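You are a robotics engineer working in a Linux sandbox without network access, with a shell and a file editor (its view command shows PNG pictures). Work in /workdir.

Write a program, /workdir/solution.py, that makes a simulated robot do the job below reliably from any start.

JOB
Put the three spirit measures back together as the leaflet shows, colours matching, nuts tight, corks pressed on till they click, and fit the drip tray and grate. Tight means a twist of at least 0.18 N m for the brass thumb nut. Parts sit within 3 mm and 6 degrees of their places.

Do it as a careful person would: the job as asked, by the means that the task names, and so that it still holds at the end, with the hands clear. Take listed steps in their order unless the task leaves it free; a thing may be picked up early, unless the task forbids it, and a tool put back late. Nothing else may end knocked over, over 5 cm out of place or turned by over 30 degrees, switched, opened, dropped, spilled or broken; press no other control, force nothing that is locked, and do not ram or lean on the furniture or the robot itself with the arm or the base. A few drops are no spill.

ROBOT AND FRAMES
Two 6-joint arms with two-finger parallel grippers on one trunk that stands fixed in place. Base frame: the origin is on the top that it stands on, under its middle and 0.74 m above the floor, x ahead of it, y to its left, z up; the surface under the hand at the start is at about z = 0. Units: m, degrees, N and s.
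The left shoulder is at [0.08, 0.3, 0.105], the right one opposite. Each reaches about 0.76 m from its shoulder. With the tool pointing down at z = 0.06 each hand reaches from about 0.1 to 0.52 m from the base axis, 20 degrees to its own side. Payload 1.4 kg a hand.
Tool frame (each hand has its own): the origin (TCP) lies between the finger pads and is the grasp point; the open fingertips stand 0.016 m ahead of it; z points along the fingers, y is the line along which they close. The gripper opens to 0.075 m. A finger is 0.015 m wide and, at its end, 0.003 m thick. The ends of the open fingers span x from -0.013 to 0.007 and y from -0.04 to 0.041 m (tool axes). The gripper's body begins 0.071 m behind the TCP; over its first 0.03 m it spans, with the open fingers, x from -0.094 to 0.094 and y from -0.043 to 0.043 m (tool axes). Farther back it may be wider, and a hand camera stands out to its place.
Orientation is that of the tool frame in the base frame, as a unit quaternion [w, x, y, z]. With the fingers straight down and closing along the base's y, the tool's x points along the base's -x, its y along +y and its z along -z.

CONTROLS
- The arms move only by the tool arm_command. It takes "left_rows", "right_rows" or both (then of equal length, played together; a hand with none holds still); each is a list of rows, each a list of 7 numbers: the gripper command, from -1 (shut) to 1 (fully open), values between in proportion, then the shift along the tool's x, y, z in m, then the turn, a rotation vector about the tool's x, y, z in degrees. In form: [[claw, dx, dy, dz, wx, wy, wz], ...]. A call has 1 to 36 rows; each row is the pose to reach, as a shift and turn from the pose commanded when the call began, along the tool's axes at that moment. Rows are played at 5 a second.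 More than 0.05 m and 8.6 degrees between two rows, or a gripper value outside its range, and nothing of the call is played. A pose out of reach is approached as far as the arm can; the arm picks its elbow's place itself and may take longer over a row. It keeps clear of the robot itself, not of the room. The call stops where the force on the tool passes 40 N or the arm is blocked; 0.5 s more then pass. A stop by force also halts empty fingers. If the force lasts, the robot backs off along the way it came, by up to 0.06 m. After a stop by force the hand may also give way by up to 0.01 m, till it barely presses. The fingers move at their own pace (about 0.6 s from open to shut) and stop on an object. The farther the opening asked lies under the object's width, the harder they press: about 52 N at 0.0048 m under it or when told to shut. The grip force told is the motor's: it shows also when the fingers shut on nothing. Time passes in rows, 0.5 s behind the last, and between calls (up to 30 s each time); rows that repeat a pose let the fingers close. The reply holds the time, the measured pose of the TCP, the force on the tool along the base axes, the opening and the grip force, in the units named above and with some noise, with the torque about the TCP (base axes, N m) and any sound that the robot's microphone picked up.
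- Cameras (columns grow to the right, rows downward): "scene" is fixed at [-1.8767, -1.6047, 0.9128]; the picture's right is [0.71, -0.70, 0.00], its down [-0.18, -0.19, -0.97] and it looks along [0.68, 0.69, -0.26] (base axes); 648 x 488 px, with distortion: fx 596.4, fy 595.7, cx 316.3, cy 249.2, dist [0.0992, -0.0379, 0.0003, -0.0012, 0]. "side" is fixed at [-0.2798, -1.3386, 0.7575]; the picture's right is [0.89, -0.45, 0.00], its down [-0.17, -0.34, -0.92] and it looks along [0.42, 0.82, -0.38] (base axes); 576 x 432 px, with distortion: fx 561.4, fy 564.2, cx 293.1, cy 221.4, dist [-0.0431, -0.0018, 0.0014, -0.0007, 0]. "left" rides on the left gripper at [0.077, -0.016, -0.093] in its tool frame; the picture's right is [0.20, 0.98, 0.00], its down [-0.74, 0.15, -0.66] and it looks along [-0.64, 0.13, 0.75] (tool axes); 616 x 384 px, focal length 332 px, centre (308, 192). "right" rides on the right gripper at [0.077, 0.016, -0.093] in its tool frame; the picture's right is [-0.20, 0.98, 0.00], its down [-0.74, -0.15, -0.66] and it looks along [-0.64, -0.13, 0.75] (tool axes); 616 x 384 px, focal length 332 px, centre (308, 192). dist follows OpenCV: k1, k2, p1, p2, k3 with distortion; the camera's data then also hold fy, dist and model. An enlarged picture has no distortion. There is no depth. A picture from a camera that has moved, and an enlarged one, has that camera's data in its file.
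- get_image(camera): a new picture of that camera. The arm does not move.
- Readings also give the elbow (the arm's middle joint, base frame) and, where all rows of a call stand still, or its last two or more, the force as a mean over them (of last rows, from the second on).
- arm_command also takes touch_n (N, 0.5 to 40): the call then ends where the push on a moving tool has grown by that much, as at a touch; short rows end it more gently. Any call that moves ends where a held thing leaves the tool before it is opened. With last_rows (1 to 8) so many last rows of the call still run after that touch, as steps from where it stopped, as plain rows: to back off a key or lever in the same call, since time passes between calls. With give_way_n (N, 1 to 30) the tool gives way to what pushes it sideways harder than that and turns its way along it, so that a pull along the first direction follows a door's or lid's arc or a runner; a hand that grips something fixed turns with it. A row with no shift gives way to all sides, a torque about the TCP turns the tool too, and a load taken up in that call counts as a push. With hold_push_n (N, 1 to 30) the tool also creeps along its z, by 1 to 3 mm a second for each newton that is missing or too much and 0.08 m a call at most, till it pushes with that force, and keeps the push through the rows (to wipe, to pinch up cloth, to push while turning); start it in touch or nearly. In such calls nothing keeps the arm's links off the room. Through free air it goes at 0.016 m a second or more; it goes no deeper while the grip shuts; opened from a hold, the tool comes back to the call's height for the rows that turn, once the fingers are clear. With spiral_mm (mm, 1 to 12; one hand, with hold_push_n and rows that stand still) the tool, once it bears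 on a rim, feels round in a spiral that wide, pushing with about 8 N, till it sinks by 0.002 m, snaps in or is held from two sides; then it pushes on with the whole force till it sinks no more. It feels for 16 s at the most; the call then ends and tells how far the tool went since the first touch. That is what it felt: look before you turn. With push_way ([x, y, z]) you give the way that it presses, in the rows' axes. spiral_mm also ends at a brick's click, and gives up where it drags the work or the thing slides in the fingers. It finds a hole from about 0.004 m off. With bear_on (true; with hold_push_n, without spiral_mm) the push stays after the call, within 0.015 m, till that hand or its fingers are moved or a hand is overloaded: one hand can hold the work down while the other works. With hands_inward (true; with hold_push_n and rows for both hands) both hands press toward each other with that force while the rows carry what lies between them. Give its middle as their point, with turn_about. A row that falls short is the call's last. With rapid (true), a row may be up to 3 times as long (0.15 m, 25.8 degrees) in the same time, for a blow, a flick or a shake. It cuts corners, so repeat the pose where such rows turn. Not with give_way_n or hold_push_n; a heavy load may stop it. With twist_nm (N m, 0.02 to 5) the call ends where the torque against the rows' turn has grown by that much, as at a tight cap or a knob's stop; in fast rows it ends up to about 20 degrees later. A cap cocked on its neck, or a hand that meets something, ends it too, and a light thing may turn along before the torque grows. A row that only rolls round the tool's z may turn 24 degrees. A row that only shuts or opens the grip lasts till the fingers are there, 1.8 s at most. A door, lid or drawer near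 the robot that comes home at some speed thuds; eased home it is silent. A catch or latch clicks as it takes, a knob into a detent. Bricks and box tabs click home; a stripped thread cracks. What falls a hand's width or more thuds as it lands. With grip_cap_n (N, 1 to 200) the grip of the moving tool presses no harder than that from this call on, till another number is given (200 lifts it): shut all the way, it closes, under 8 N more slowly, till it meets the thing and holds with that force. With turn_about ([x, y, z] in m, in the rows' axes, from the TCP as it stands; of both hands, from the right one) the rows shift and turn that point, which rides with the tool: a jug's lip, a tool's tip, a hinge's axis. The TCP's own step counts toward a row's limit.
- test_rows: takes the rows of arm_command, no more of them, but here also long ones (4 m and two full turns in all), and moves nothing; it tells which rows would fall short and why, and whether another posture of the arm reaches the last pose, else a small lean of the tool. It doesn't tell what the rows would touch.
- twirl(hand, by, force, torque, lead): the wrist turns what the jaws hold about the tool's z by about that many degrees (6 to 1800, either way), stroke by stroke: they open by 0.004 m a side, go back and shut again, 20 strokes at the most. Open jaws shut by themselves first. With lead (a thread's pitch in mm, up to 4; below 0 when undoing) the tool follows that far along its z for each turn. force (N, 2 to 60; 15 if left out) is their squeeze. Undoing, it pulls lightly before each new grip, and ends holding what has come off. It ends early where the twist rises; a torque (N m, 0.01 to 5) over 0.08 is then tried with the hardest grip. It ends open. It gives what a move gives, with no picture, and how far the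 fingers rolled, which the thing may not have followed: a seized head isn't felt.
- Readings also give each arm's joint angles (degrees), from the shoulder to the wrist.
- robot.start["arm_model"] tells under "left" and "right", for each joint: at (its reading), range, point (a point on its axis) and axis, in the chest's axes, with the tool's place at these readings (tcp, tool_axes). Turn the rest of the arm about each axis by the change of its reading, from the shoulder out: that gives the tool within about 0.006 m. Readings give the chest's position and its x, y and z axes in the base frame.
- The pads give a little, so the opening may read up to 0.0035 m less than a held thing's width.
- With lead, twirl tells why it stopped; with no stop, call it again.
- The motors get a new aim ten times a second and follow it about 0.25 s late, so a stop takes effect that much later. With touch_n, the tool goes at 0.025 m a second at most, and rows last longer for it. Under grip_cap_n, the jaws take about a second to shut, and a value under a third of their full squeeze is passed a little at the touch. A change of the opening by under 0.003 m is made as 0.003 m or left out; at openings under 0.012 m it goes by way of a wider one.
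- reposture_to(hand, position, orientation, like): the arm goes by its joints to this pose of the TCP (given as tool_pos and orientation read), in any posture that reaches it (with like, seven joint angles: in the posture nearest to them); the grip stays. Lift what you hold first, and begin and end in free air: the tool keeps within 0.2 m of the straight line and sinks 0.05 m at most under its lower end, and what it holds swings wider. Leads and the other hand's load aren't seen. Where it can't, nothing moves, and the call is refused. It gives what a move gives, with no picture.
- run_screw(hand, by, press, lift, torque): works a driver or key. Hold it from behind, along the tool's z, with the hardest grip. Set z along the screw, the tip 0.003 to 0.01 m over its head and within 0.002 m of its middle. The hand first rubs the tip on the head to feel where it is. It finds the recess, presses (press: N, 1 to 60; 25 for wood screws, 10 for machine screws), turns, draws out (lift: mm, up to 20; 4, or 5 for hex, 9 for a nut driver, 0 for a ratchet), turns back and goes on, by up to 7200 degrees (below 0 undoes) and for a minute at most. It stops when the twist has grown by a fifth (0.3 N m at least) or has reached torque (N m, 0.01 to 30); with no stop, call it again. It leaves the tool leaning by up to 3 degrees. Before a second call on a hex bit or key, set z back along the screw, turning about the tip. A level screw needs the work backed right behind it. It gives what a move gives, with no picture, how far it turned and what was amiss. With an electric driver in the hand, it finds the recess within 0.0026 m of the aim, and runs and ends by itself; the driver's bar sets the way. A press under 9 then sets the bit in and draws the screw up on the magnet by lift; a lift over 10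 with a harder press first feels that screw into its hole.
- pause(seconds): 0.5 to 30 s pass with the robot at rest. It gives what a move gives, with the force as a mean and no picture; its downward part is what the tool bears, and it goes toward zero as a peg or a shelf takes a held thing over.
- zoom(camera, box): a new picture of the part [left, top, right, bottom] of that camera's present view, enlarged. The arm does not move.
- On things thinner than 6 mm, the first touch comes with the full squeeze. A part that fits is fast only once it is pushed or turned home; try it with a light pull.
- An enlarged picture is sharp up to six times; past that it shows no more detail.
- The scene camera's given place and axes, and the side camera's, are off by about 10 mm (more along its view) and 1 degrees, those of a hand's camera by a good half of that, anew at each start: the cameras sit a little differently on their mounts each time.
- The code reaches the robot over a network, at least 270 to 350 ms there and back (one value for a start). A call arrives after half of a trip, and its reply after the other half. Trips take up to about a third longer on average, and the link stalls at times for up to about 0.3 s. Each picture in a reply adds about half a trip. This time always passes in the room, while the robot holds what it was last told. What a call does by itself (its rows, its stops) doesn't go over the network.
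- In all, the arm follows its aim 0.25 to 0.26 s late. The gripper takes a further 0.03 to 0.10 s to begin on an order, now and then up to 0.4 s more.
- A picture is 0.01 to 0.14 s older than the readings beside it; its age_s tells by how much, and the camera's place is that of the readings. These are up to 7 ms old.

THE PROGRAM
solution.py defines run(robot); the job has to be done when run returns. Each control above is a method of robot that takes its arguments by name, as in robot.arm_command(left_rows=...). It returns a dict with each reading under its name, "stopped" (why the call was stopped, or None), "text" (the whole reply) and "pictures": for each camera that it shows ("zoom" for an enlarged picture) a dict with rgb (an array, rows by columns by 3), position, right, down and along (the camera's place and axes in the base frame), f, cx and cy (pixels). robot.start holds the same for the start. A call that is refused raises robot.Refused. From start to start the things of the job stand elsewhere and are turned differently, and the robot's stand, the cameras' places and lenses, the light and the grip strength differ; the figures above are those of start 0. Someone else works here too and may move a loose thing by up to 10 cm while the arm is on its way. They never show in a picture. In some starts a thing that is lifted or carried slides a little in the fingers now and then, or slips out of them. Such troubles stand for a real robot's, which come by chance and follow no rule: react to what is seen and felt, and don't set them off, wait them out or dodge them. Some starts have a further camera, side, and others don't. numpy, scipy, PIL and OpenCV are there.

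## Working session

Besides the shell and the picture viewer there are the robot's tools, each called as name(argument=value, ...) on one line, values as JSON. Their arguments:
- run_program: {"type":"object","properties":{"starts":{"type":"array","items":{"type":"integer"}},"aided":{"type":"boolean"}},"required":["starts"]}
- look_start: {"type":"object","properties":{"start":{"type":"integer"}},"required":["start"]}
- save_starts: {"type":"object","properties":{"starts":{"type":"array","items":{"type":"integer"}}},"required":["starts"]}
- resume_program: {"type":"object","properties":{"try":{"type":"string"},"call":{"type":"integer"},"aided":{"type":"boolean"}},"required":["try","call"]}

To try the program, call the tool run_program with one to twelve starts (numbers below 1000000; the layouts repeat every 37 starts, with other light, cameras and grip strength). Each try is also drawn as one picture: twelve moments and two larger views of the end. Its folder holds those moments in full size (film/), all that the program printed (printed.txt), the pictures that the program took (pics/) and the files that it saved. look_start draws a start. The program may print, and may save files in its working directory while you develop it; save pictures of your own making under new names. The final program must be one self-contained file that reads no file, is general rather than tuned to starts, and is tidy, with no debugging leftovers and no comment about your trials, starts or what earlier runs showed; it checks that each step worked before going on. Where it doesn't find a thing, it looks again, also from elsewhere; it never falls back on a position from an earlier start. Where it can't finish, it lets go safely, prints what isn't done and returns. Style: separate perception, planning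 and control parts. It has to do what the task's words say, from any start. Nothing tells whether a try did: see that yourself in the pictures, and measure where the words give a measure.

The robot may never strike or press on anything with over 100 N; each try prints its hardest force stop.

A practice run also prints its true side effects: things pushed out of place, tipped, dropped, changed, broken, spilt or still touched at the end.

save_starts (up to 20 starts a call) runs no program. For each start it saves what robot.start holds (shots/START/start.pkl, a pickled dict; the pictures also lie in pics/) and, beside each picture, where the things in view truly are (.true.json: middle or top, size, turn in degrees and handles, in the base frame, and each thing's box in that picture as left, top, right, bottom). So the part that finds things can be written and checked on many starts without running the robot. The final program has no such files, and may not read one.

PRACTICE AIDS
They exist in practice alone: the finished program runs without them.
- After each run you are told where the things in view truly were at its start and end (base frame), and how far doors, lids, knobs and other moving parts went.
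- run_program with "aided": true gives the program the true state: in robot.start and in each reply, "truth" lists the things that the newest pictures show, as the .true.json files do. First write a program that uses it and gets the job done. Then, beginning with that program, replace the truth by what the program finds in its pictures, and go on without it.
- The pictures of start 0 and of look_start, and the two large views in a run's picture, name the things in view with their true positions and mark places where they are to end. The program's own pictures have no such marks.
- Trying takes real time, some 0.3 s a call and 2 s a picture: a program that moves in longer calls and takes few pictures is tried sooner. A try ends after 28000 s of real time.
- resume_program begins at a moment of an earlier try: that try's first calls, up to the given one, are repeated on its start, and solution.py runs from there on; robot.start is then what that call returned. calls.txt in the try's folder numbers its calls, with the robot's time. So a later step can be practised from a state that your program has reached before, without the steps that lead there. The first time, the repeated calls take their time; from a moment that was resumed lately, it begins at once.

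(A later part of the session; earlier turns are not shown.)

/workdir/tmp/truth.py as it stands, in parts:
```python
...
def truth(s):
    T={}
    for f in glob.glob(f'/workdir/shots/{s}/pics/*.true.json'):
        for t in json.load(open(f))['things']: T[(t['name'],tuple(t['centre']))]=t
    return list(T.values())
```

```bash
cd /workdir && cat src/calib.py src/arm.py
```

```text
# ---------------------------------------------------------------- perception: where the hands truly are

def gravity_torques(hand, q):
    """Roughly what the arm's weight puts on each joint (N m)."""
    (shoulder, elbow, wrist, swing, tcp), axes = arm_frames(hand, q)
    masses = [((shoulder + elbow) / 2, 1.3), ((elbow + wrist) / 2, 1.3), (swing + axes[3] @ (0, 0, 0.04), 0.4),
              (tcp + axes[4] @ (-0.04, 0, -0.115), 0.9)]
    pitch = axes[0][:, 1]
    joints = [(shoulder, pitch, 0), (elbow, pitch, 1), (wrist, pitch, 2), (swing, axes[3][:, 2], 3),
              (swing, axes[4][:, 2], 3)]
    return np.array([0.0] + [9.81 * np.cross(UP, sum(m * (c - place) for c, m in masses[first:])) @ axis
                             for place, axis, first in joints])


class Calibration:
    """A Kalman filter for the station's place and for how the links stray from the joint readings.

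    Each joint has an offset, a give under gravity, a play, and a part that holds for the present posture only."""

    LOCAL = np.radians([0.2, 0.25, 0.25, 0.35, 0.35, 0.35])
    SPREAD = np.r_[np.radians([1, 1, 1, 2.5, 2.5, 2.5, 0, 0.15, 0.15, 0.7, 0.7, 0.7, 0, 0, 0, 0.3, 0.3, 0.3]), LOCAL]
    FIT_NOISE = np.diag([0.00015] * 3 + [0.001] * 3) ** 2

    def __init__(self):
        size = len(self.SPREAD)
        self.slots = {hand: 3 + size * i + np.arange(size) for i, hand in enumerate(HANDS)}
        self.state = np.zeros(3 + 2 * size)
        self.covariance = np.diag(np.r_[0.02, 0.02, 0.06, self.SPREAD, self.SPREAD] ** 2)
        self.mounts = {hand: nominal_mount(hand) for hand in HANDS}

    @property
    def station(self):
        return Pose((*self.state[:2], 0), about(2, self.state[2]))

    @staticmethod
    def terms(hand, q):
        load = gravity_torques(hand, q)
        return np.hstack([np.eye(6), np.diag(load), np.diag(np.tanh(load / 0.1)), np.eye(6)])

    def stray(self, hand, q):
        return self.terms(hand, q) @ self.state[self.slots[hand]]

    def tool(self, hand, reading):
        return forward(hand, reading + self.stray(hand, reading))

    def camera(self, hand, reading):
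        return self.tool(hand, reading) @ self.mounts[hand]

    def moved(self, hand, distance):
        """The farther the hand has gone, the less of the last posture's own error is left."""
        local, kept = self.slots[hand][-6:], np.exp(-distance / 0.25)
        self.state[local] *= kept
        self.covariance[local] *= kept
        self.covariance[:, local] *= kept
        self.covariance[local, local] += (1 - kept ** 2) * self.LOCAL ** 2

    def apparent_shift(self, hand, reading, pivot):
        """How each entry of the state shifts and turns the station about the pivot, as this camera sees it."""
        effect = np.zeros((6, len(self.state)))
        effect[0, 0] = effect[1, 1] = effect[5, 2] = 1
        effect[:3, 2] = np.cross(UP, pivot - self.station.p)
        joints = jacobian(hand, reading)
        joints[:3] += np.cross(joints[3:].T, pivot - forward(hand, reading).p).T
        effect[:, self.slots[hand]] = -joints @ self.terms(hand, reading)
        return effect

    def spread(self, hand, reading, pivot):
        effect = self.apparent_shift(hand, reading, pivot)
        return effect @ self.covariance @ effect.T + self.FIT_NOISE

    def learn(self, hand, reading, fit):
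        """Takes in a fit of the station that was made with this filter's station as guess and its spread."""
        spread = self.spread(hand, reading, fit.pivot)
        gain = self.covariance @ self.apparent_shift(hand, reading, fit.pivot).T @ np.linalg.inv(spread)
        self.state += gain @ fit.pose.offset_from(self.station, fit.pivot)
        self.covariance -= gain @ (spread - np.linalg.inv(np.linalg.inv(spread) + fit.information)) @ gain.T


def fit_mount(hand, pictures):
    """Where the camera sits on the hand, from pictures of the open fingers that are set in the tool frame."""
    mount, shape = nominal_mount(hand), fingers_shape(FULL_OPENING)
    spread = [0.005] * 3 + [0.004] * 3
    fits = [fit_shape(pictures, shape, Pose(), spread, mount.p, reach=0.014, start=Pose(mount.R[:, 2] * depth), blur=0.001)
            for depth in (-0.008, -0.004, 0.0, 0.004, 0.008)]
    best = max(fits, key=lambda fit: fit.support)
    return best.pose.inv() @ mount if best.support > 0.55 else None


# ---------------------------------------------------------------- control: one arm

class Trouble(Exception):
    """A step that did not go as it should."""


ROW_TIME, ROW_SHIFT, ROW_TURN = 0.2, 0.044, np.radians(7.8)
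DEAD_BAND = np.radians([0.25, 0.45, 0.45, 0.38, 0.27, 0.25])       # how far friction holds each joint back


def rows_along(hand, corners, pace=1.0):
    """Postures, one for each row, along a joint path; they start and end gently."""
    fine = np.vstack([np.linspace(a, b, 25)[:-1] for a, b in zip(corners, corners[1:])] + [corners[-1]])
    places, axes = arm_frames(hand, fine)
    turns = np.linalg.norm(turn_of(axes[-1][1:] @ axes[-1][:-1].swapaxes(1, 2)), axis=1)
    shifts = np.linalg.norm(np.diff(places[-1], axis=0), axis=1)
    joints = np.abs(np.diff(fine, axis=0)).max(1)
    done = np.r_[0, np.cumsum(np.max([shifts / ROW_SHIFT, turns / ROW_TURN, joints / 0.2], axis=0) / pace + 1e-9)]
    count = int(done[-1] + 1.4) + 1
    steps = np.minimum(1, np.minimum(0.55 * np.arange(1, count + 1), 0.4 * np.arange(count, 0, -1)))
    return np.array([np.interp(np.cumsum(steps) / steps.sum() * done[-1], done, column) for column in fine.T]).T


class Arm:
    """An arm with its gripper and camera. Poses and postures are true ones, unless they are called readings."""

    def __init__(self, robot, hand, calibration):
        self.robot, self.hand, self.calibration = robot, hand, calibration
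        self.opening, self.load = FULL_OPENING, None
        self.reply = robot.start
        self.commanded = self.read_pose()

    def read_pose(self):
        w, x, y, z = self.reply[self.hand + '_orientation']
        return Pose(self.reply[self.hand + '_tool_pos'], Rotation.from_quat([x, y, z, w]).as_matrix())

    @property
    def reading(self):
        """The joint readings, refined by the tool's place, which is read more finely."""
        yaw, shoulder, _, elbow, pitch, swing, roll = np.radians(self.reply[self.hand + '_joint angles'])
        side = side_of(self.hand)
        q = np.array([side * yaw, shoulder, elbow - np.pi / 2, pitch, side * (np.pi / 2 - swing), side * roll])
        return q + np.linalg.pinv(jacobian(self.hand, q)[:3], 0.05) @ (self.read_pose().p - forward(self.hand, q).p)

    @property
    def posture(self):
        return self.reading + self.calibration.stray(self.hand, self.reading)

    @property
    def pose(self):
        return forward(self.hand, self.posture)

    @property
    def gap(self):
        return self.reply[self.hand + '_finger_gap']

    @property
    def balls(self):
        return hand_balls(self.hand, max(self.gap, self.opening), self.load)

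    def reading_for(self, posture):
        return np.clip(posture - self.calibration.stray(self.hand, posture), JOINT_LOW, JOINT_HIGH)

    def posture_for(self, pose):
        posture = inverse(self.hand, pose.p, pose.R)
        if joint_room(posture) < -1:
            raise Trouble('the pose is out of reach')
        return posture

    def call(self, name, **arguments):
        before = self.reading
        self.reply = getattr(self.robot, name)(**arguments)
        self.calibration.moved(self.hand, travel(before, self.reading))
        return self.reply

    def fix_command(self):
        """Makes the commanded pose a known one. Only for free air."""
        self.commanded = self.read_pose()
        self.call('reposture_to', hand=self.hand, position=self.reply[self.hand + '_tool_pos'],
                  orientation=self.reply[self.hand + '_orientation'], like=self.reply[self.hand + '_joint angles'])

    def play(self, poses, openings=None, **options):
        """Commands the poses, given as readings, row by row. Returns why it was stopped, or None."""
        openings = np.broadcast_to(self.opening if openings is None else openings, len(poses))
        for first in range(0, len(poses), 36):
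            batch = [self.commanded.inv() @ pose for pose in poses[first:first + 36]]
            rows = [[2 * opening / FULL_OPENING - 1, *pose.p, *np.degrees(turn_of(pose.R))]
                    for pose, opening in zip(batch, openings[first:])]
            reply = self.call('arm_command', **{self.hand + '_rows': np.array(rows).tolist()}, **options)
            self.commanded, self.opening = poses[first + len(batch) - 1], openings[first + len(batch) - 1]
            why = reply['stopped'] or ('out of reach' if 'out of reach' in reply['text'] else None)
            if why:
                self.commanded = self.read_pose()
                return why
        return None

    def follow(self, corners, pace=1.0):
        start = inverse(self.hand, self.commanded.p, self.commanded.R)
        start = start if joint_room(start) > -1 else self.reading
        corners = np.array([start] + [self.reading_for(q) for q in corners[1:]])
        why = self.play([forward(self.hand, q) for q in rows_along(self.hand, corners, pace)])
        if why:
            raise Trouble(f'the {self.hand} arm was held up: {why}')

    def go(self, posture, obstacles):
        path = plan_path(self.hand, self.posture, posture, obstacles, self.balls)
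        if path is None:
            raise Trouble(f'the {self.hand} arm has no free way')
        self.follow(path)

    def trace(self, poses, **options):
        """Passes through the poses, one a row, with each joint commanded ahead by its friction."""
        postures = np.array([self.reading] + [self.reading_for(self.posture_for(pose)) for pose in poses])
        lead, commands = inverse(self.hand, self.commanded.p, self.commanded.R) - postures[0], []
        lead = np.clip(np.nan_to_num(lead), -DEAD_BAND, DEAD_BAND)
        for before, q in zip(postures, postures[1:]):
            lead = np.clip(lead + 4 * (q - before), -DEAD_BAND, DEAD_BAND)
            commands.append(forward(self.hand, np.clip(q + lead, JOINT_LOW, JOINT_HIGH)))
        return self.play(commands, **options)

    def slide(self, goal, speed=0.06, **options):
        start = self.pose
        way = goal.offset_from(start, start.p)
        count = int(max(np.linalg.norm(way[:3]) / (speed * ROW_TIME), np.linalg.norm(way[3:]) / 0.08)) + 1
        shares = np.arange(1, count + 1) / count
        return self.trace([start.toward(goal, share) for share in np.r_[shares[:-1], 1 - 0.25 / count, 1]], **options)

    def settle(self, goal, tolerance=0.0007, tries=5):
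        """Nudges the command until the tool rests at the goal; height counts half."""
        for _ in range(tries):
            miss = goal.offset_from(self.pose, self.pose.p)
            if np.linalg.norm(miss * (1, 1, 0.5, 0.03, 0.03, 0.03)) < tolerance:
                break
            self.play([self.commanded.nudged(0.85 * miss, self.commanded.p)])

    def set_opening(self, opening, **options):
        self.opening = float(np.clip(opening, 0, FULL_OPENING))
        self.play([self.commanded], **options)

    def picture(self, point=None, span=0.06):
        """A new picture; with a point, an enlarged one that shows 'span' metres from top to bottom around it."""
        if point is None:
            data = self.robot.get_image(camera=self.hand)['pictures'][self.hand]
        else:
            lens = self.robot.start['pictures'][self.hand]
            size = np.array(lens['rgb'].shape[1::-1])
            local = self.calibration.camera(self.hand, self.reading).inv() @ point
            half = size / 2 * np.clip(span * lens['f'] / local[2] / size[1], 1 / 6, 1)
            middle = np.clip((lens['cx'], lens['cy']) + lens['f'] * local[:2] / local[2], half, size - half)
            box = np.r_[middle - half, middle + half].round().astype(int).tolist()
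            data = self.robot.zoom(camera=self.hand, box=box)['pictures']['zoom']
        return self.framed(data)

    def framed(self, data):
        """The picture with its camera's true pose, and with the hand marked as hiding what lies behind it."""
        picture = Picture(data, self.calibration.mounts[self.hand])
        picture.hand, picture.reading = self.hand, self.reading
        for hull in FINGER_HULLS:
            for side in (1, -1):
                picture.block((hull + (0, self.gap / 2, 0)) * (1, side, 1), 0.0005)
        picture.block(PALM_HULL)
        picture.camera = self.calibration.camera(self.hand, self.reading)
        return picture
```

```bash
cd /workdir && cat src/log.py src/dev2.py src/e3.py devlib.py tmp/pfit.py fake.py
```

```text
# ---- development only
import pickle
np.set_printoptions(precision=4,suppress=True,linewidth=170)
class Logged:
    def __init__(s,r): s.r=r; s.start=r.start; s.Refused=r.Refused; s.log=[]; s.tag=None; s.truth=r.start.get('truth'); s.saved=0
    def save(s): pickle.dump(dict(start={k:v for k,v in s.start.items() if k!='pictures'},log=s.log),open('log.pkl','wb'))
    def __getattr__(s,name):
        def call(**k):
            try: o=getattr(s.r,name)(**k)
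            except s.Refused as e:
                print('REFUSED',name,e); s.log.append(dict(name=name,args=k,tag=s.tag,refused=str(e))); s.save(); raise
            s.log.append(dict(name=name,args=k,tag=s.tag,out={a:b for a,b in o.items() if a!='pictures'},pics={a:{c:d for c,d in b.items() if c!='rgb'} for a,b in o.get('pictures',{}).items()}))
            if o.get('pictures'): s.truth=o.get('truth')
            ex=[l for l in o['text'].split('\n') if not l.startswith(('left_','right_','chest','time','taken','stops so far')) and 'allow a turn' not in l and l.strip()]
            if ex and not o.get('pictures'): print('   #%d'%len(s.log),' | '.join(ex)[:330])
            if len(s.log)%20==0: s.save()
            return o
        return call
_run=run
def run(robot):
    r=Logged(robot)
    try: _run(r)
    finally: r.save()
def mm(v): return (np.asarray(v)*1000).round(1)
def rise(arm):
    p=arm.commanded.p
    arm.play([Pose([p[0]+.0006*t,p[1],max(z,p[2])],tool_axes(0,np.radians(t))) for z,t in((.135,1),(.16,6),(.185,11),(.21,16),(.235,22),(.26,28),(.285,34),(.31,40))])
    arm.fix_command()
def look_q(h,T,dist,az,el,obs,balls,pix=(0,-70),margin=.025,seed=0):
    rng=np.random.default_rng(seed); N=1500; cam=nominal_mount(h)
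    a=np.radians(az+rng.normal(size=N)*10); e=np.radians(el+rng.normal(size=N)*5); d=dist*(1+rng.normal(size=N)*.08)
    v=np.c_[np.cos(a)*np.cos(e),np.sin(a)*np.cos(e),np.sin(e)]; C=T+v*d[:,None]
    Rc=about(2,a)@about(1,-np.pi/2-e)@about(2,rng.uniform(-np.pi,np.pi,N))@turn_between(unit([pix[0],pix[1],331.5]),UP)
    R=Rc@cam.R.T; q=inverse(h,C-R@cam.p,R)
    ok=(obs.clearance(h,q,balls)>margin)&(joint_room(q)>5)
    if not ok.any(): return None
    cost=np.hypot(wrap(a-np.radians(az)),e-np.radians(el))+abs(d/dist-1)+.1*np.abs(q[:,5]); cost[~ok]=9
    return q[np.nanargmin(cost)]
class Dev:
    "start-0 bench: known rough station place and truth for the parts"
    def __init__(s,robot):
        s.r=robot; s.cal=Calibration(); s.cal.state[:3]=(.3425,-.151,0); s.arms={h:Arm(robot,h,s.cal) for h in HANDS}; s.shape=base_shape()
        s.things=list(robot.start['truth']); s.stack={}
        for h,a in s.arms.items():
            rise(a); a.follow([a.posture,mirrored(h,[-30,-5,-5,84,40,105])])
            p=[a.picture(a.pose@[0,0,0.005],.065)]
            for x in p: x.camera=nominal_mount(h); x.blocked[:]=0
            s.cal.mounts[h]=fit_mount(h,p); print(h,'mount',mm(s.cal.mounts[h].p-nominal_mount(h).p))
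    def obs(s,h,skip=None):
        o=Obstacles(); ST=s.cal.station
        for c in COLOURS:
            x,y,_=ST@[0,ROD_Y[c],0]; o.add_post(x,y,.004,ROD_TOP[c]); o.add_post(x,y,*s.stack.get(c,(.016,.093)))
        o.add_box(ST,(-.028,-.125,0),(.028,.125,.077)); o.add_box(ST,(-.054,-.09,.04),(0,.09,.065)); o.add_box(ST,(-.103,-.135,-.01),(.04,.135,.008))
        for t in s.things:
            if t is skip: continue
            if t['size'][0]<.1: o.add_post(*t['centre'][:2],t['size'][0]/2,t['foot_top_z'][1])
            else: o.add_box(Pose(t['centre'],about(2,np.radians(t['yaw']))),-np.array(t['size'])/2,np.array(t['size'])/2)
        o.add_box(Pose([.52,-.47,0],about(1,.35)),(0,-.25,0),(.1,.25,.3)); o.add_box(Pose([.52,.57,0],about(1,.35)),(0,-.25,0),(.1,.25,.3)); o.add_box(Pose(),(.72,-1,0),(1,1,1))
        a=s.arms['left' if h=='right' else 'right']; c,r=arm_balls(a.hand,a.posture[None],a.balls); o.balls=np.vstack([o.balls,np.c_[c[0],r]]); o.add_post(*ARM_BASE[a.hand][:2],.045,.15)
        return o
    def fix(s,a,pics,pivot=None,first=False):
        pivot=s.cal.station@[0,0,.12] if pivot is None else pivot; before=a.pose
        C=s.cal.spread(a.hand,a.reading,pivot); sig=np.sqrt(np.diag(C)[:3].max())
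        f=fit_shape(pics[:1],s.shape,s.cal.station,C,pivot,reach=min(.04,3.5*sig+.002),blur=.005 if sig>.005 else .002)
        if len(pics)>1: f=fit_shape(pics,s.shape,s.cal.station,C,pivot,start=f.pose,blur=.001)
        x=f.pose.offset_from(s.cal.station,pivot); s.cal.learn(a.hand,a.reading,f)
        print('fix',a.hand,'sig',mm(sig),'shift',mm(x[:3]),np.degrees(x[3:]).round(2),'sup %.2f n %d'%(f.support,f.count))
        s.r.log[-1]['fix']=(a.hand,a.reading,f.pose.inv().__matmul__(pics[0].camera).__dict__,f.information,f.support)
        for p in pics: p.camera=s.cal.camera(a.hand,a.reading)
        return f
    def look(s,a,T,dist,az,el,**k):
        o=s.obs(a.hand); q=look_q(a.hand,np.array(T),dist,az,el,o,a.balls,**k)
        if q is None: print('no view',s.r.tag,dist,az,el); return False
        a.go(q,o); return True
    def calibrate(s,h,views):
        a=s.arms[h]
        for az,el,dist in views:
            if s.look(a,s.cal.station@[0,0,.1],dist,az,el,pix=(0,-60),margin=.04): s.fix(a,[a.picture(),a.picture(s.cal.station@[0,0,.11],.2)])
        print(h,'station',mm(s.cal.state[:2]),np.degrees(s.cal.state[2]).round(2),np.degrees(s.cal.state[s.cal.slots[h]]).round(2))
    def thing(s,name,near=None):
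        T=[t for t in s.things if name in t['name']]
        return T[0] if near is None else min(T,key=lambda t:np.linalg.norm(np.array(t['centre'][:2])-near))
def run(robot):
    d=Dev(robot); robot.tag='cal'
    d.calibrate('right',((200,55,.3),(250,45,.3),(170,35,.28)))
    a=d.arms['right']
    def study(a,name,T,span,views):
        robot.tag=name; az=np.degrees(heading_of(ARM_BASE[a.hand]-T))
        for da,el,dist in views:
            if d.look(a,T,dist,az+da,el,margin=.02):
                a.picture(np.array(T),span); print(name,len(robot.log),'lag',np.degrees(inverse(a.hand,a.commanded.p,a.commanded.R)-a.reading).round(2))
    study(a,'nut',(.27,-.40,.006),.09,((0,60,.2),))
    study(a,'nut',d.thing('nut')['centre'],.045,((90,35,.18),(150,60,.2),(180,25,.2)))
    study(a,'grate',d.thing('grate')['centre'],.16,((0,35,.22),(-50,50,.22),(30,80,.25)))
    study(a,'head',d.thing('red measure')['centre'],.06,((0,22,.2),(30,60,.2)))
    study(a,'gtube',d.thing('green-banded')['centre'],.1,((60,50,.22),))
    study(a,'rtube',d.thing('red-banded')['centre'],.09,((0,25,.2),(60,50,.2)))
    a.go(mirrored('right',[-40,-20,-5,84,0,0]),d.obs('right'))
    robot.tag='cal'; d.calibrate('left',((120,55,.35),(100,40,.35),(140,35,.33)))
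    a=d.arms['left']
    study(a,'ytube',d.thing('yellow-banded')['centre'],.12,((0,20,.22),(-30,50,.22)))
    study(a,'cork',d.thing('cork')['centre'],.045,((-30,30,.2),(30,60,.2),(-60,80,.2)))
    study(a,'float',d.thing('float',(.435,.158))['centre'],.04,((0,25,.18),(20,60,.2)))
    study(a,'ring',d.thing('ring',(.247,.3))['centre'],.06,((0,35,.18),(40,60,.2)))
    study(a,'tray',d.thing('tray')['centre'],.17,((0,30,.22),(-30,55,.24),(20,45,.22)))
import json,pickle,glob,sys,os
import numpy as np
from PIL import Image
from mont import mont
np.set_printoptions(precision=4,suppress=True,linewidth=170)
def loadpic(path):
    path=path[:-4] if path.endswith('.png') else path
    d=json.load(open(path+'.json')); d['rgb']=np.array(Image.open(path+'.png').convert('RGB')); return d
def ortho(M):
    U,_,V=np.linalg.svd(M); return U@V
def overlay(pic,items,k=1):
    import cv2
    im=np.clip((pic.rgb/255.)**.7*255,0,255).astype(np.uint8); im=cv2.resize(im,None,fx=k,fy=k,interpolation=cv2.INTER_CUBIC)
    im[cv2.resize(pic.blocked,im.shape[1::-1],interpolation=cv2.INTER_NEAREST)>0,2]+=25
    for n,(shape,pose) in enumerate(items):
        idx,pts,px,nr=pic.view_of(shape,pose)
        for u,v in (px+.5)*k-.5: im[max(0,int(round(v))):int(round(v))+1+(k>1),max(0,int(round(u))):int(round(u))+1+(k>1)]=[(255,0,255),(0,255,255),(255,255,0)][n%3]
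    return Image.fromarray(im)
def loadlog(run):
    L=pickle.load(open(run+'/log.pkl','rb'))
    for e in L:
        for k,p in e['pics'].items(): p['file']=f"{run}/c{e['n']:04d}.png"
    return L
def picdata(e):
    p=dict(list(e['pics'].values())[0]); p['rgb']=np.array(Image.open(p['file']).convert('RGB')); return p
def load2(run):
    "log written by src/log.py; entries get n (1-based) and their picture's file"
    D=pickle.load(open(run+'/log.pkl','rb'));F=sorted((f for f in glob.glob(run+'/pics/*.png') if not os.path.basename(f).startswith('000_')),key=lambda f:int(os.path.basename(f).split('_')[0]))
    last=D['start']
    for n,e in enumerate(D['log']):
        e['n']=n+1
        for k,p in e.get('pics',{}).items(): p['file']=F.pop(0)
        if 'left_tool_pos' in e.get('out',{}): last=e['out']
        e['last']=last
    return D['log']
def gam(a,g=.7): return Image.fromarray(((np.asarray(a)/255.)**g*255).astype(np.uint8))
def show(run,ns,cols=3,scale=1,g=.7):
    from PIL import ImageDraw
    L=load2(run);ims=[]
    for n in ns:
        im=gam(picdata(L[n-1])['rgb'],g);ImageDraw.Draw(im).text((3,3),f"{n} {L[n-1]['tag']}",fill='yellow');ims.append(im)
    mont(ims,'/workdir/tmp/m.png',cols,scale)
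def libs(names='head geom coll track things calib arm'):
    ns={}
    for f in names.split(): exec(compile(open(f'/workdir/src/{f}.py').read(),f'/workdir/src/{f}.py','exec'),ns)
    return ns
import sys;sys.path.insert(0,'/workdir')
from devlib import *
globals().update(libs())
from scipy.optimize import least_squares
class Rec(Shape):
    "keeps sample counts fixed while sizes vary"
    counts=None
    def __init__(s): super().__init__(); s.i=0
    def n(s,n):
        if s.i>=len(Rec.counts): Rec.counts.append(n)
        s.i+=1; return Rec.counts[s.i-1]
    def line(s,a,b,radius=0.,step=.003,weight=1.,taper=0.):
        L=np.linalg.norm(np.subtract(a,b)); super().line(a,b,radius,L/s.n(max(2,round(L/step))),weight,taper)
    def circle(s,radius,z,x=0.,y=0.,step=.002,weight=1.): super().circle(radius,z,x,y,2*np.pi*radius/s.n(max(12,round(2*np.pi*radius/step))),weight)
def pictures(run,ns_):
    "replays the calibration; returns pictures with true cameras"
    L=load2(run);cal=Calibration();cal.state[:3]=(.3425,-.151,0);out={};sh=base_shape()
    class R: start=L[0]['last']
    arms={h:Arm(R,h,cal) for h in HANDS};seen=set();prev=None
    for e in L:
        if e.get('pics'):
            h=e['args']['camera'];a=arms[h];a.reply=e['last']
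            if h not in seen: seen.add(h);p=Picture(picdata(e),nominal_mount(h));cal.mounts[h]=fit_mount(h,[p]);continue
            if 'fix' in e:
                h,q,cam,info,sup=e['fix'];piv=cal.station@[0,0,.12];ps=[a.framed(picdata(x)) for x in(L[e['n']-2],e)];cal.moved(h,1)
                st=ps[0].camera@Pose(cam['p'],cam['R']).inv();cal.learn(h,a.reading,fit_shape(ps,sh,cal.station,cal.spread(h,a.reading,piv),piv,start=st,blur=.001))
    for h in HANDS: cal.moved(h,9)
    for n in ns_:
        e=L[n-1];a=arms[e['args']['camera']];a.reply=e['last'];out[n]=a.framed(picdata(e))
    return out
def refine(make,P0,items,fixed=(),sig=.001,its=5,spread=(.01,.01,.004,.015,.015,.05),blur0=.001,reach=.02):
    "items: list of (pictures, guess pose)"
    names=list(P0);p=np.array(list(P0.values()))/1000.;p0=p.copy();Rec.counts=[]
    mk=lambda x:make(type('o',(),dict(zip(names,x))))
    sh=mk(p);poses=[]
    for ps,g in items:
        fs=[fit_shape(ps,sh,g,spread,reach=reach,start=g.shifted(ps[0].camera.R[:,2]*dz),blur=blur0) for dz in((-.008,0,.008) if reach else (0,))];poses.append(max(fs,key=lambda f:f.support).pose)
    sg=np.array([1e-6 if k in fixed else sig for k in names])
    for it in range(its):
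        sh=mk(p);M=[]
        for gi,(ps,g) in enumerate(items):
            for pic in ps:
                w=max(1,[.0008,.0005,.0003,.0002,.0002,.0002][it]*pic.f/np.linalg.norm(g.p-pic.camera.p))
                idx,pts,px,nr,off,odds=match_edges(pic,sh,poses[gi],w);M.append((gi,pic,idx,px+nr*off[:,None],nr,np.sqrt(odds*sh.rows[idx,7])))
        cache={}
        def res(x):
            k=tuple(x[:len(p)])
            if k not in cache: cache.clear();cache[k]=mk(x[:len(p)])
            s=cache[k];out=[(x[:len(p)]-p0)/sg]
            for gi,pic,idx,t,nr,w in M:
                pose=poses[gi].nudged(x[len(p)+6*gi:][:6],poses[gi].p)
                out+=[((pic.project(pose@s.edges(pose.inv()@pic.camera.p)[idx])-t)*nr).sum(1)*w*.5,pose.offset_from(items[gi][1],items[gi][1].p)/spread]
            return np.concatenate(out)
        r=least_squares(res,np.r_[p,np.zeros(6*len(items))],x_scale=.001,loss='soft_l1',max_nfev=4)
        p=r.x[:len(p)];poses=[P.nudged(r.x[len(p)+6*i:][:6],P.p) for i,P in enumerate(poses)]
    sh=mk(p);print({k:round(float(v)*1000,2) for k,v in zip(names,p)},'rms %.2f'%np.sqrt(np.mean(r.fun**2)))
    for (ps,g),P in zip(items,poses):
        x=P.offset_from(g,g.p);print('   ',(x[:3]*1000).round(1),'depth',round(x[:3]@unit(g.p-ps[0].camera.p)*1000,1),np.degrees(x[3:]).round(1),'sup %.2f'%fit_shape(ps,sh,P,spread,blur=.0003).support)
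    return [overlay(ps[0],[(sh,P)]) for (ps,g),P in zip(items,poses)]
def ring(g): return Rec().turned([(g.r,g.c),(g.r,g.h-g.c)],[(g.r,g.c,1),(g.r,g.h-g.c,1),(g.ri,g.h-g.ci,1)])
def flo(g): return Rec().turned([(g.r,g.c),(g.r,g.h-g.c),(g.r-g.c,g.h)],[(g.r,g.c,1),(g.r,g.h-g.c,1),(g.r-g.c,g.h,.5),(g.ri,g.h,1)])
def head(g): return Rec().turned([(g.r,g.b),(g.r,g.h-g.c),(g.r-g.c,g.h)],[(g.r,g.b,1),(g.r,g.h-g.c,1),(g.r-g.c,g.h,.5),(g.ri,g.h,1)])
def nut(g): return Rec().turned([(g.r,g.c),(g.r,g.h-g.c),(g.rt,g.h)],[(g.r,g.c,1),(g.rt,g.h,1),(g.ri,g.h,1)])
def cork(g): return Rec().turned([(g.r-g.c,0),(g.r,g.c),(g.r,g.m),(g.rt,g.h)],[(g.r,g.c,1),(g.r,g.m,.5),(g.rt,g.h,1),(g.ri,0,1),(g.rd,g.h,1)])
def tube(H):
    def f(g):
        s=Rec();s.turned([(g.r,0),(g.r,H)],[(g.r,0,.3)]+[(g.r,z,1) for z in(g.a,g.a+g.w,H-g.b,H-g.b-g.w)]+[(g.r,H,.3)]);return s
    return f
def tray(g):
    s=Rec();s.box((-g.w,-g.l,0),(g.w,g.l,g.h),rounding=g.c,step=.004)
    s.outline([(i*g.wi,j*g.li,g.h) for i,j in((1,1),(1,-1),(-1,-1),(-1,1))],weight=.3);return s
def grate(g):
    s=Rec()
    for k in range(-2,3): s.box((k*g.p-g.w,-g.l,g.z0),(k*g.p+g.w,g.l,g.z1),weight=0); s.outline([(k*g.p+i*g.w,j*g.l,g.z1) for i,j in((1,1),(1,-1),(-1,-1),(-1,1))],step=.005)
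    for k in(1,-1): s.box((-g.ft,k*g.fy-g.fl,g.z1),(g.ft,k*g.fy+g.fl,g.h),step=.002)
    return s
if __name__=='__main__':
    P=pictures('runs/010_start0',range(19,72,2));U=lambda x,y,yaw=0:Pose([x,y,0],about(2,np.radians(yaw)));I=[]
    I+=refine(nut,dict(r=13.3,h=12,c=.8,rt=12.9,ri=5.3),[([P[n]],U(.159,-.384)) for n in(21,23)],fixed=['h'])
    I+=refine(head,dict(r=21.5,h=20,b=6,c=.8,ri=5.5),[([P[n]],U(.365,-.374)) for n in(31,33)],fixed=['r','h'])
    I+=refine(flo,dict(r=10.5,h=17,c=.6,ri=6),[([P[n]],U(.435,.158)) for n in(61,63)],fixed=['r'])[:1]
    I+=refine(ring,dict(r=22,h=8,c=.8,ri=16,ci=.8),[([P[n]],U(.247,.303)) for n in(65,)],fixed=['r','h'])
    for yaw in(90,270): J=refine(cork,dict(r=11.5,h=30,c=.7,m=18,rt=9.2,ri=4.2,rd=3.4),[([P[n]],Pose([.365,.036,.0115],about(2,np.radians(yaw))@about(1,np.pi/2))@Pose([0,0,-.015])) for n in(55,59)],fixed=['h','ri']);I+=J[1:]
    I+=refine(tube(.055),dict(r=19.5,a=10,b=10,w=4.5),[([P[n]],U(.137,-.072)) for n in(37,39)],sig=.002,blur0=.002)[:1]
    I+=refine(tube(.069),dict(r=19.5,a=10,b=10,w=4.5),[([P[n]],U(.517,-.114)) for n in(35,)],sig=.002,blur0=.002)
    I+=refine(tube(.089),dict(r=19.5,a=10,b=10,w=4.5),[([P[n]],U(.312,.049)) for n in(51,53)],sig=.002,blur0=.002)[:1]
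    I+=refine(tray,dict(w=27.5,l=110,h=17,c=1.5,wi=24.5,li=107),[([P[n]],U(.569,.113,59+90)) for n in(67,69,71)],fixed=['l'],blur0=.002)[2:]
    I+=refine(grate,dict(p=10,w=2.8,l=105.5,z0=10,z1=13,ft=1.5,fy=42,fl=12,h=26),[([P[n]],U(.473,-.464,-106+90)) for n in(25,27,29)],fixed=['l','h'],blur0=.002,sig=.002)
    mont(I,'tmp/m.png',4,.8)
"kinematic stand-in for the robot, to catch slips before a real run"
import pickle,sys,os,json,numpy as np
ns={};exec(compile(open('/workdir/solution.py').read(),'/workdir/solution.py','exec'),ns)
class Fake:
    class Refused(Exception): pass
    def __init__(s,start):
        s.start=pickle.load(open(f'/workdir/shots/{start}/start.pkl','rb'))
        s.start['truth']=json.load(open(f'/workdir/shots/{start}/pics/000_side.true.json'))['things']
        s.o={k:v for k,v in s.start.items() if k!='pictures'};s.o['text']='';s.t=0;s.pics=0
        s.T={h:ns['Pose'](s.o[h+'_tool_pos'],ns['Rotation'].from_quat(s.o[h+'_orientation'],scalar_first=True).as_matrix()) for h in('left','right')}
    def put(s,h,T):
        s.T[h]=T;s.o[h+'_tool_pos']=T.p;s.o[h+'_orientation']=ns['Rotation'].from_matrix(T.R).as_quat(scalar_first=True)
        q=np.degrees(ns['inverse'](h,T.p,T.R));k=ns['side_of'](h);s.o[h+'_joint angles']=[k*q[0],q[1],0,q[2]+90,q[3],90-k*q[4],k*q[5]]
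    def arm_command(s,**k):
        for h in('left','right'):
            if h+'_rows' in k:
                r=np.array(k[h+'_rows']);assert np.isfinite(r).all() and len(r)<=36
                P=[ns['Pose']()]+[ns['Pose'](x[1:4],ns['turn_by'](np.radians(x[4:]))) for x in r]
                for a,b in zip(P,P[1:]):
                    x=b.offset_from(a,a.p);assert np.linalg.norm(x[:3])<.05 and np.degrees(np.linalg.norm(x[3:]))<8.6,x
                s.put(h,s.T[h]@P[-1]);n=len(r);s.o[h+'_finger_gap']=(r[-1,0]+1)*.0375
        s.t+=n*.2+.8;return dict(s.o,pictures={})
    def reposture_to(s,**k): return dict(s.o,pictures={})
    def pause(s,**k): return dict(s.o,pictures={})
    def get_image(s,camera): s.pics+=1;return dict(text='',pictures={camera:s.start['pictures'][camera]})
    def zoom(s,camera,box): s.pics+=1;return dict(text='',pictures={'zoom':s.start['pictures'][camera]})
os.chdir('/workdir/tmp');f=Fake(sys.argv[1])
if len(sys.argv)>2: ns['Calibration'].learn=lambda *a:None
ns['run'](f);print(f.t,f.pics)
```

```bash
cd /workdir && sed -i "s/range(19,72,2)/list(range(19,40,2))+list(range(51,72,2))/" tmp/pfit.py && time python3 tmp/pfit.py
```

```text
{'r': 13.2, 'h': 12.0, 'c': 0.73, 'rt': 12.71, 'ri': 5.21} rms 0.27
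    [-6.7 -2.6  0.7] depth -5.4 [-1.6  0.3 -0. ] sup 0.84
    [-8.2 -3.7 -1.4] depth 1.4 [-0.   0.9  0. ] sup 0.88
{'r': 21.5, 'h': 20.0, 'b': 7.07, 'c': 0.59, 'ri': 5.62} rms 0.25
    [-4.9  2.2  0.2] depth -4.9 [-0.1 -0.3  0. ] sup 0.80
    [-3.7  1.3 -2.8] depth 0.8 [-0.5 -0.   0. ] sup 0.83
{'r': 10.5, 'h': 17.13, 'c': 0.6, 'ri': 5.85} rms 0.28
    [-12.3   4.1  -2.5] depth -10.7 [ 0.2 -0.1 -0. ] sup 0.84
    [-9.1  3.   0.9] depth -5.4 [ 0.6 -0.7  0. ] sup 0.83
{'r': 22.0, 'h': 8.0, 'c': 0.7, 'ri': 15.74, 'ci': 1.18} rms 0.15
    [-10.7   4.8  -2.1] depth -0.7 [ 0.8 -0.5 -0. ] sup 0.96
{'r': 11.41, 'h': 30.0, 'c': 0.97, 'm': 18.1, 'rt': 8.73, 'ri': 4.2, 'rd': 2.77} rms 0.29
    [-13.8   3.6  -0.7] depth -6.1 [-0.5  0.  -1.6] sup 0.80
    [-10.5   5.2  -1.4] depth 0.4 [ 0.1 -0.  -0.5] sup 0.84
{'r': 11.28, 'h': 30.0, 'c': 0.76, 'm': 18.33, 'rt': 10.22, 'ri': 4.2, 'rd': 3.4} rms 0.40
    [-14.8   1.7  -0.4] depth -5.3 [2.4 0.  5.4] sup 0.45
    [-10.    5.6   0.7] depth -1.0 [-2.6  0.  -0.4] sup 0.60
{'r': 19.75, 'a': 10.85, 'b': 11.09, 'w': 4.61} rms 0.20
    [-9.5  5.5 -3.4] depth 0.7 [-0.7  1.4  0. ] sup 0.69
    [-13.7   6.6  -2. ] depth 9.8 [ 0.9 -0.3 -0. ] sup 0.77
{'r': 19.88, 'a': 10.71, 'b': 11.15, 'w': 4.51} rms 0.17
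    [-7.7 12.7 -3.9] depth 9.6 [-0.1 -0.7 -0. ] sup 0.80
{'r': 19.68, 'a': 10.69, 'b': 10.88, 'w': 4.57} rms 0.21
    [-7.6  3.5 -6.8] depth -3.5 [ 0.4  0.3 -0. ] sup 0.75
    [-12.9   3.4  -4.8] depth 0.3 [ 0.3  0.2 -0. ] sup 0.67
{'w': 27.18, 'l': 110.0, 'h': 17.35, 'c': 1.32, 'wi': 25.12, 'li': 107.16} rms 0.18
    [-1.7 -4.8 -8.3] depth 4.1 [-0.2 -0.9  0.7] sup 0.67
    [-5.6  2.6  1. ] depth -4.0 [ 0.3  0.2 -0.2] sup 0.68
    [-4.6  1.4  4.6] depth -6.5 [ 0.6 -0.1  0.5] sup 0.65
{'p': 10.18, 'w': 2.55, 'l': 105.5, 'z0': 10.0, 'z1': 12.81, 'ft': 1.48, 'fy': 42.04, 'fl': 11.77, 'h': 26.0} rms 0.22
    [-3.5  5.  -1. ] depth -3.6 [-0.1 -0.2  1. ] sup 0.72
    [-3.7  2.4 -0.6] depth -1.7 [-0.3  0.1  0.5] sup 0.78
    [-2.5  2.8 -0.2] depth -0.1 [-0.2 -0.6  0.8] sup 0.85
real	0m9.024s
user	0m11.282s
sys	0m0.129s
```

View /workdir/tmp/m.png

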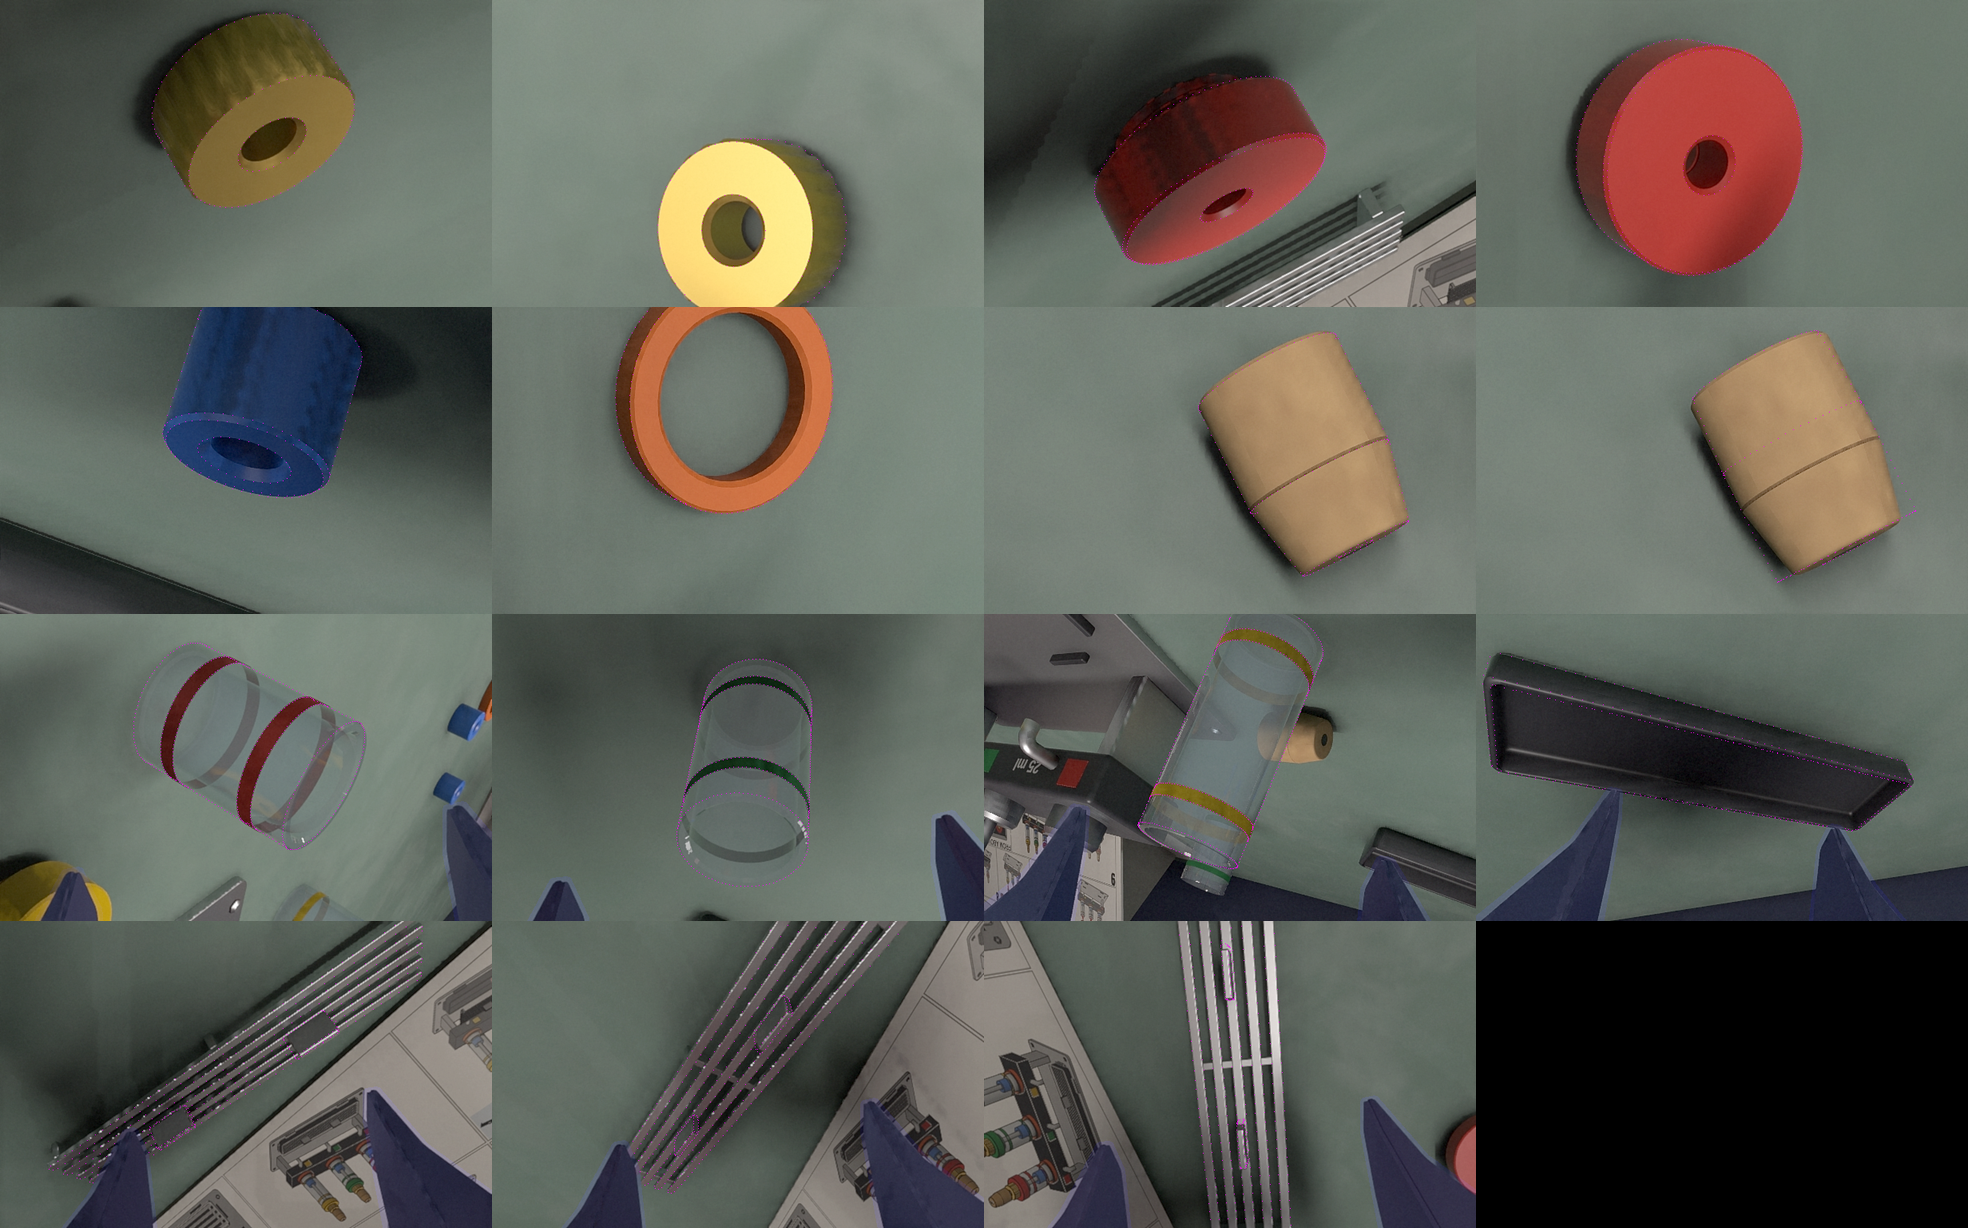

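```bash
cd /workdir && cat tmp/truth.py && python3 -c "
import sys;sys.path.insert(0,'tmp')
from truth import truth
T=truth(0)
T=T['things'] if isinstance(T,dict) and 'things' in T else T
for t in (T.values() if isinstance(T,dict) else T): print(t['name'],t['centre'],t['size'],t['yaw'],t.get('tilt'))
"; ls runs; ls runs/007_start3/pics | head -40
```

```text
import json,glob,pickle,numpy as np
def truth(s):
    T={}
    for f in glob.glob(f'/workdir/shots/{s}/pics/*.true.json'):
        for t in json.load(open(f))['things']: T[(t['name'],tuple(t['centre']))]=t
    return list(T.values())
orange seal ring [0.464, -0.259, 0.004] [0.044, 0.044, 0.008] 13.0 0
blue float [0.318, 0.267, 0.009] [0.021, 0.021, 0.017] 101.0 0
red-banded sight tube [0.137, -0.072, 0.028] [0.039, 0.039, 0.055] 174.0 0
red measure head [0.365, -0.374, 0.01] [0.043, 0.043, 0.02] -139.0 0
orange seal ring [0.479, -0.179, 0.004] [0.044, 0.044, 0.008] 2.0 0
blue float [0.245, 0.231, 0.009] [0.021, 0.021, 0.017] 172.0 0
green-banded sight tube [0.517, -0.114, 0.035] [0.039, 0.039, 0.069] 93.0 0
green measure head [0.166, -0.251, 0.01] [0.043, 0.043, 0.02] -82.0 0
orange seal ring [0.247, 0.303, 0.004] [0.044, 0.044, 0.008] 6.0 0
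blue float [0.435, 0.158, 0.009] [0.021, 0.021, 0.017] 101.0 0
yellow-banded sight tube [0.312, 0.049, 0.045] [0.039, 0.039, 0.089] 178.0 0
yellow measure head [0.18, -0.139, 0.01] [0.043, 0.043, 0.02] -108.0 0
black drip tray [0.569, 0.113, 0.009] [0.22, 0.055, 0.017] 59.0 0
steel drip grate [0.473, -0.464, 0.013] [0.211, 0.046, 0.026] -106.0 0
brass thumb nut [0.159, -0.384, 0.006] [0.027, 0.027, 0.012] -69.0 0
bottle cork [0.365, 0.036, 0.012] [0.023, 0.023, 0.03] 90.0 90
002_start1
003_start0
004_start0
005_start0
006_start0
006_start5
007_start16
007_start3
007_start7
007_start8
008_start0
008_start37
009_start0
009_start37
009_start74
010_start0
000_left.json
000_left.png
000_right.json
000_right.png
000_scene.json
000_scene.png
000_side.json
000_side.png
004_left.json
004_left.png
005_zoom.json
005_zoom.png
006_right.json
006_right.png
007_zoom.json
007_zoom.png
010_left.json
010_left.png
011_right.json
011_right.png
013_left.json
013_left.png
014_right.json
014_right.png
017_left.json
017_left.png
018_right.json
018_right.png
020_left.json
020_left.png
021_right.json
021_right.png
024_left.json
024_left.png
025_right.json
025_right.png
027_zoom.json
027_zoom.png
028_zoom.json
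028_zoom.png
```

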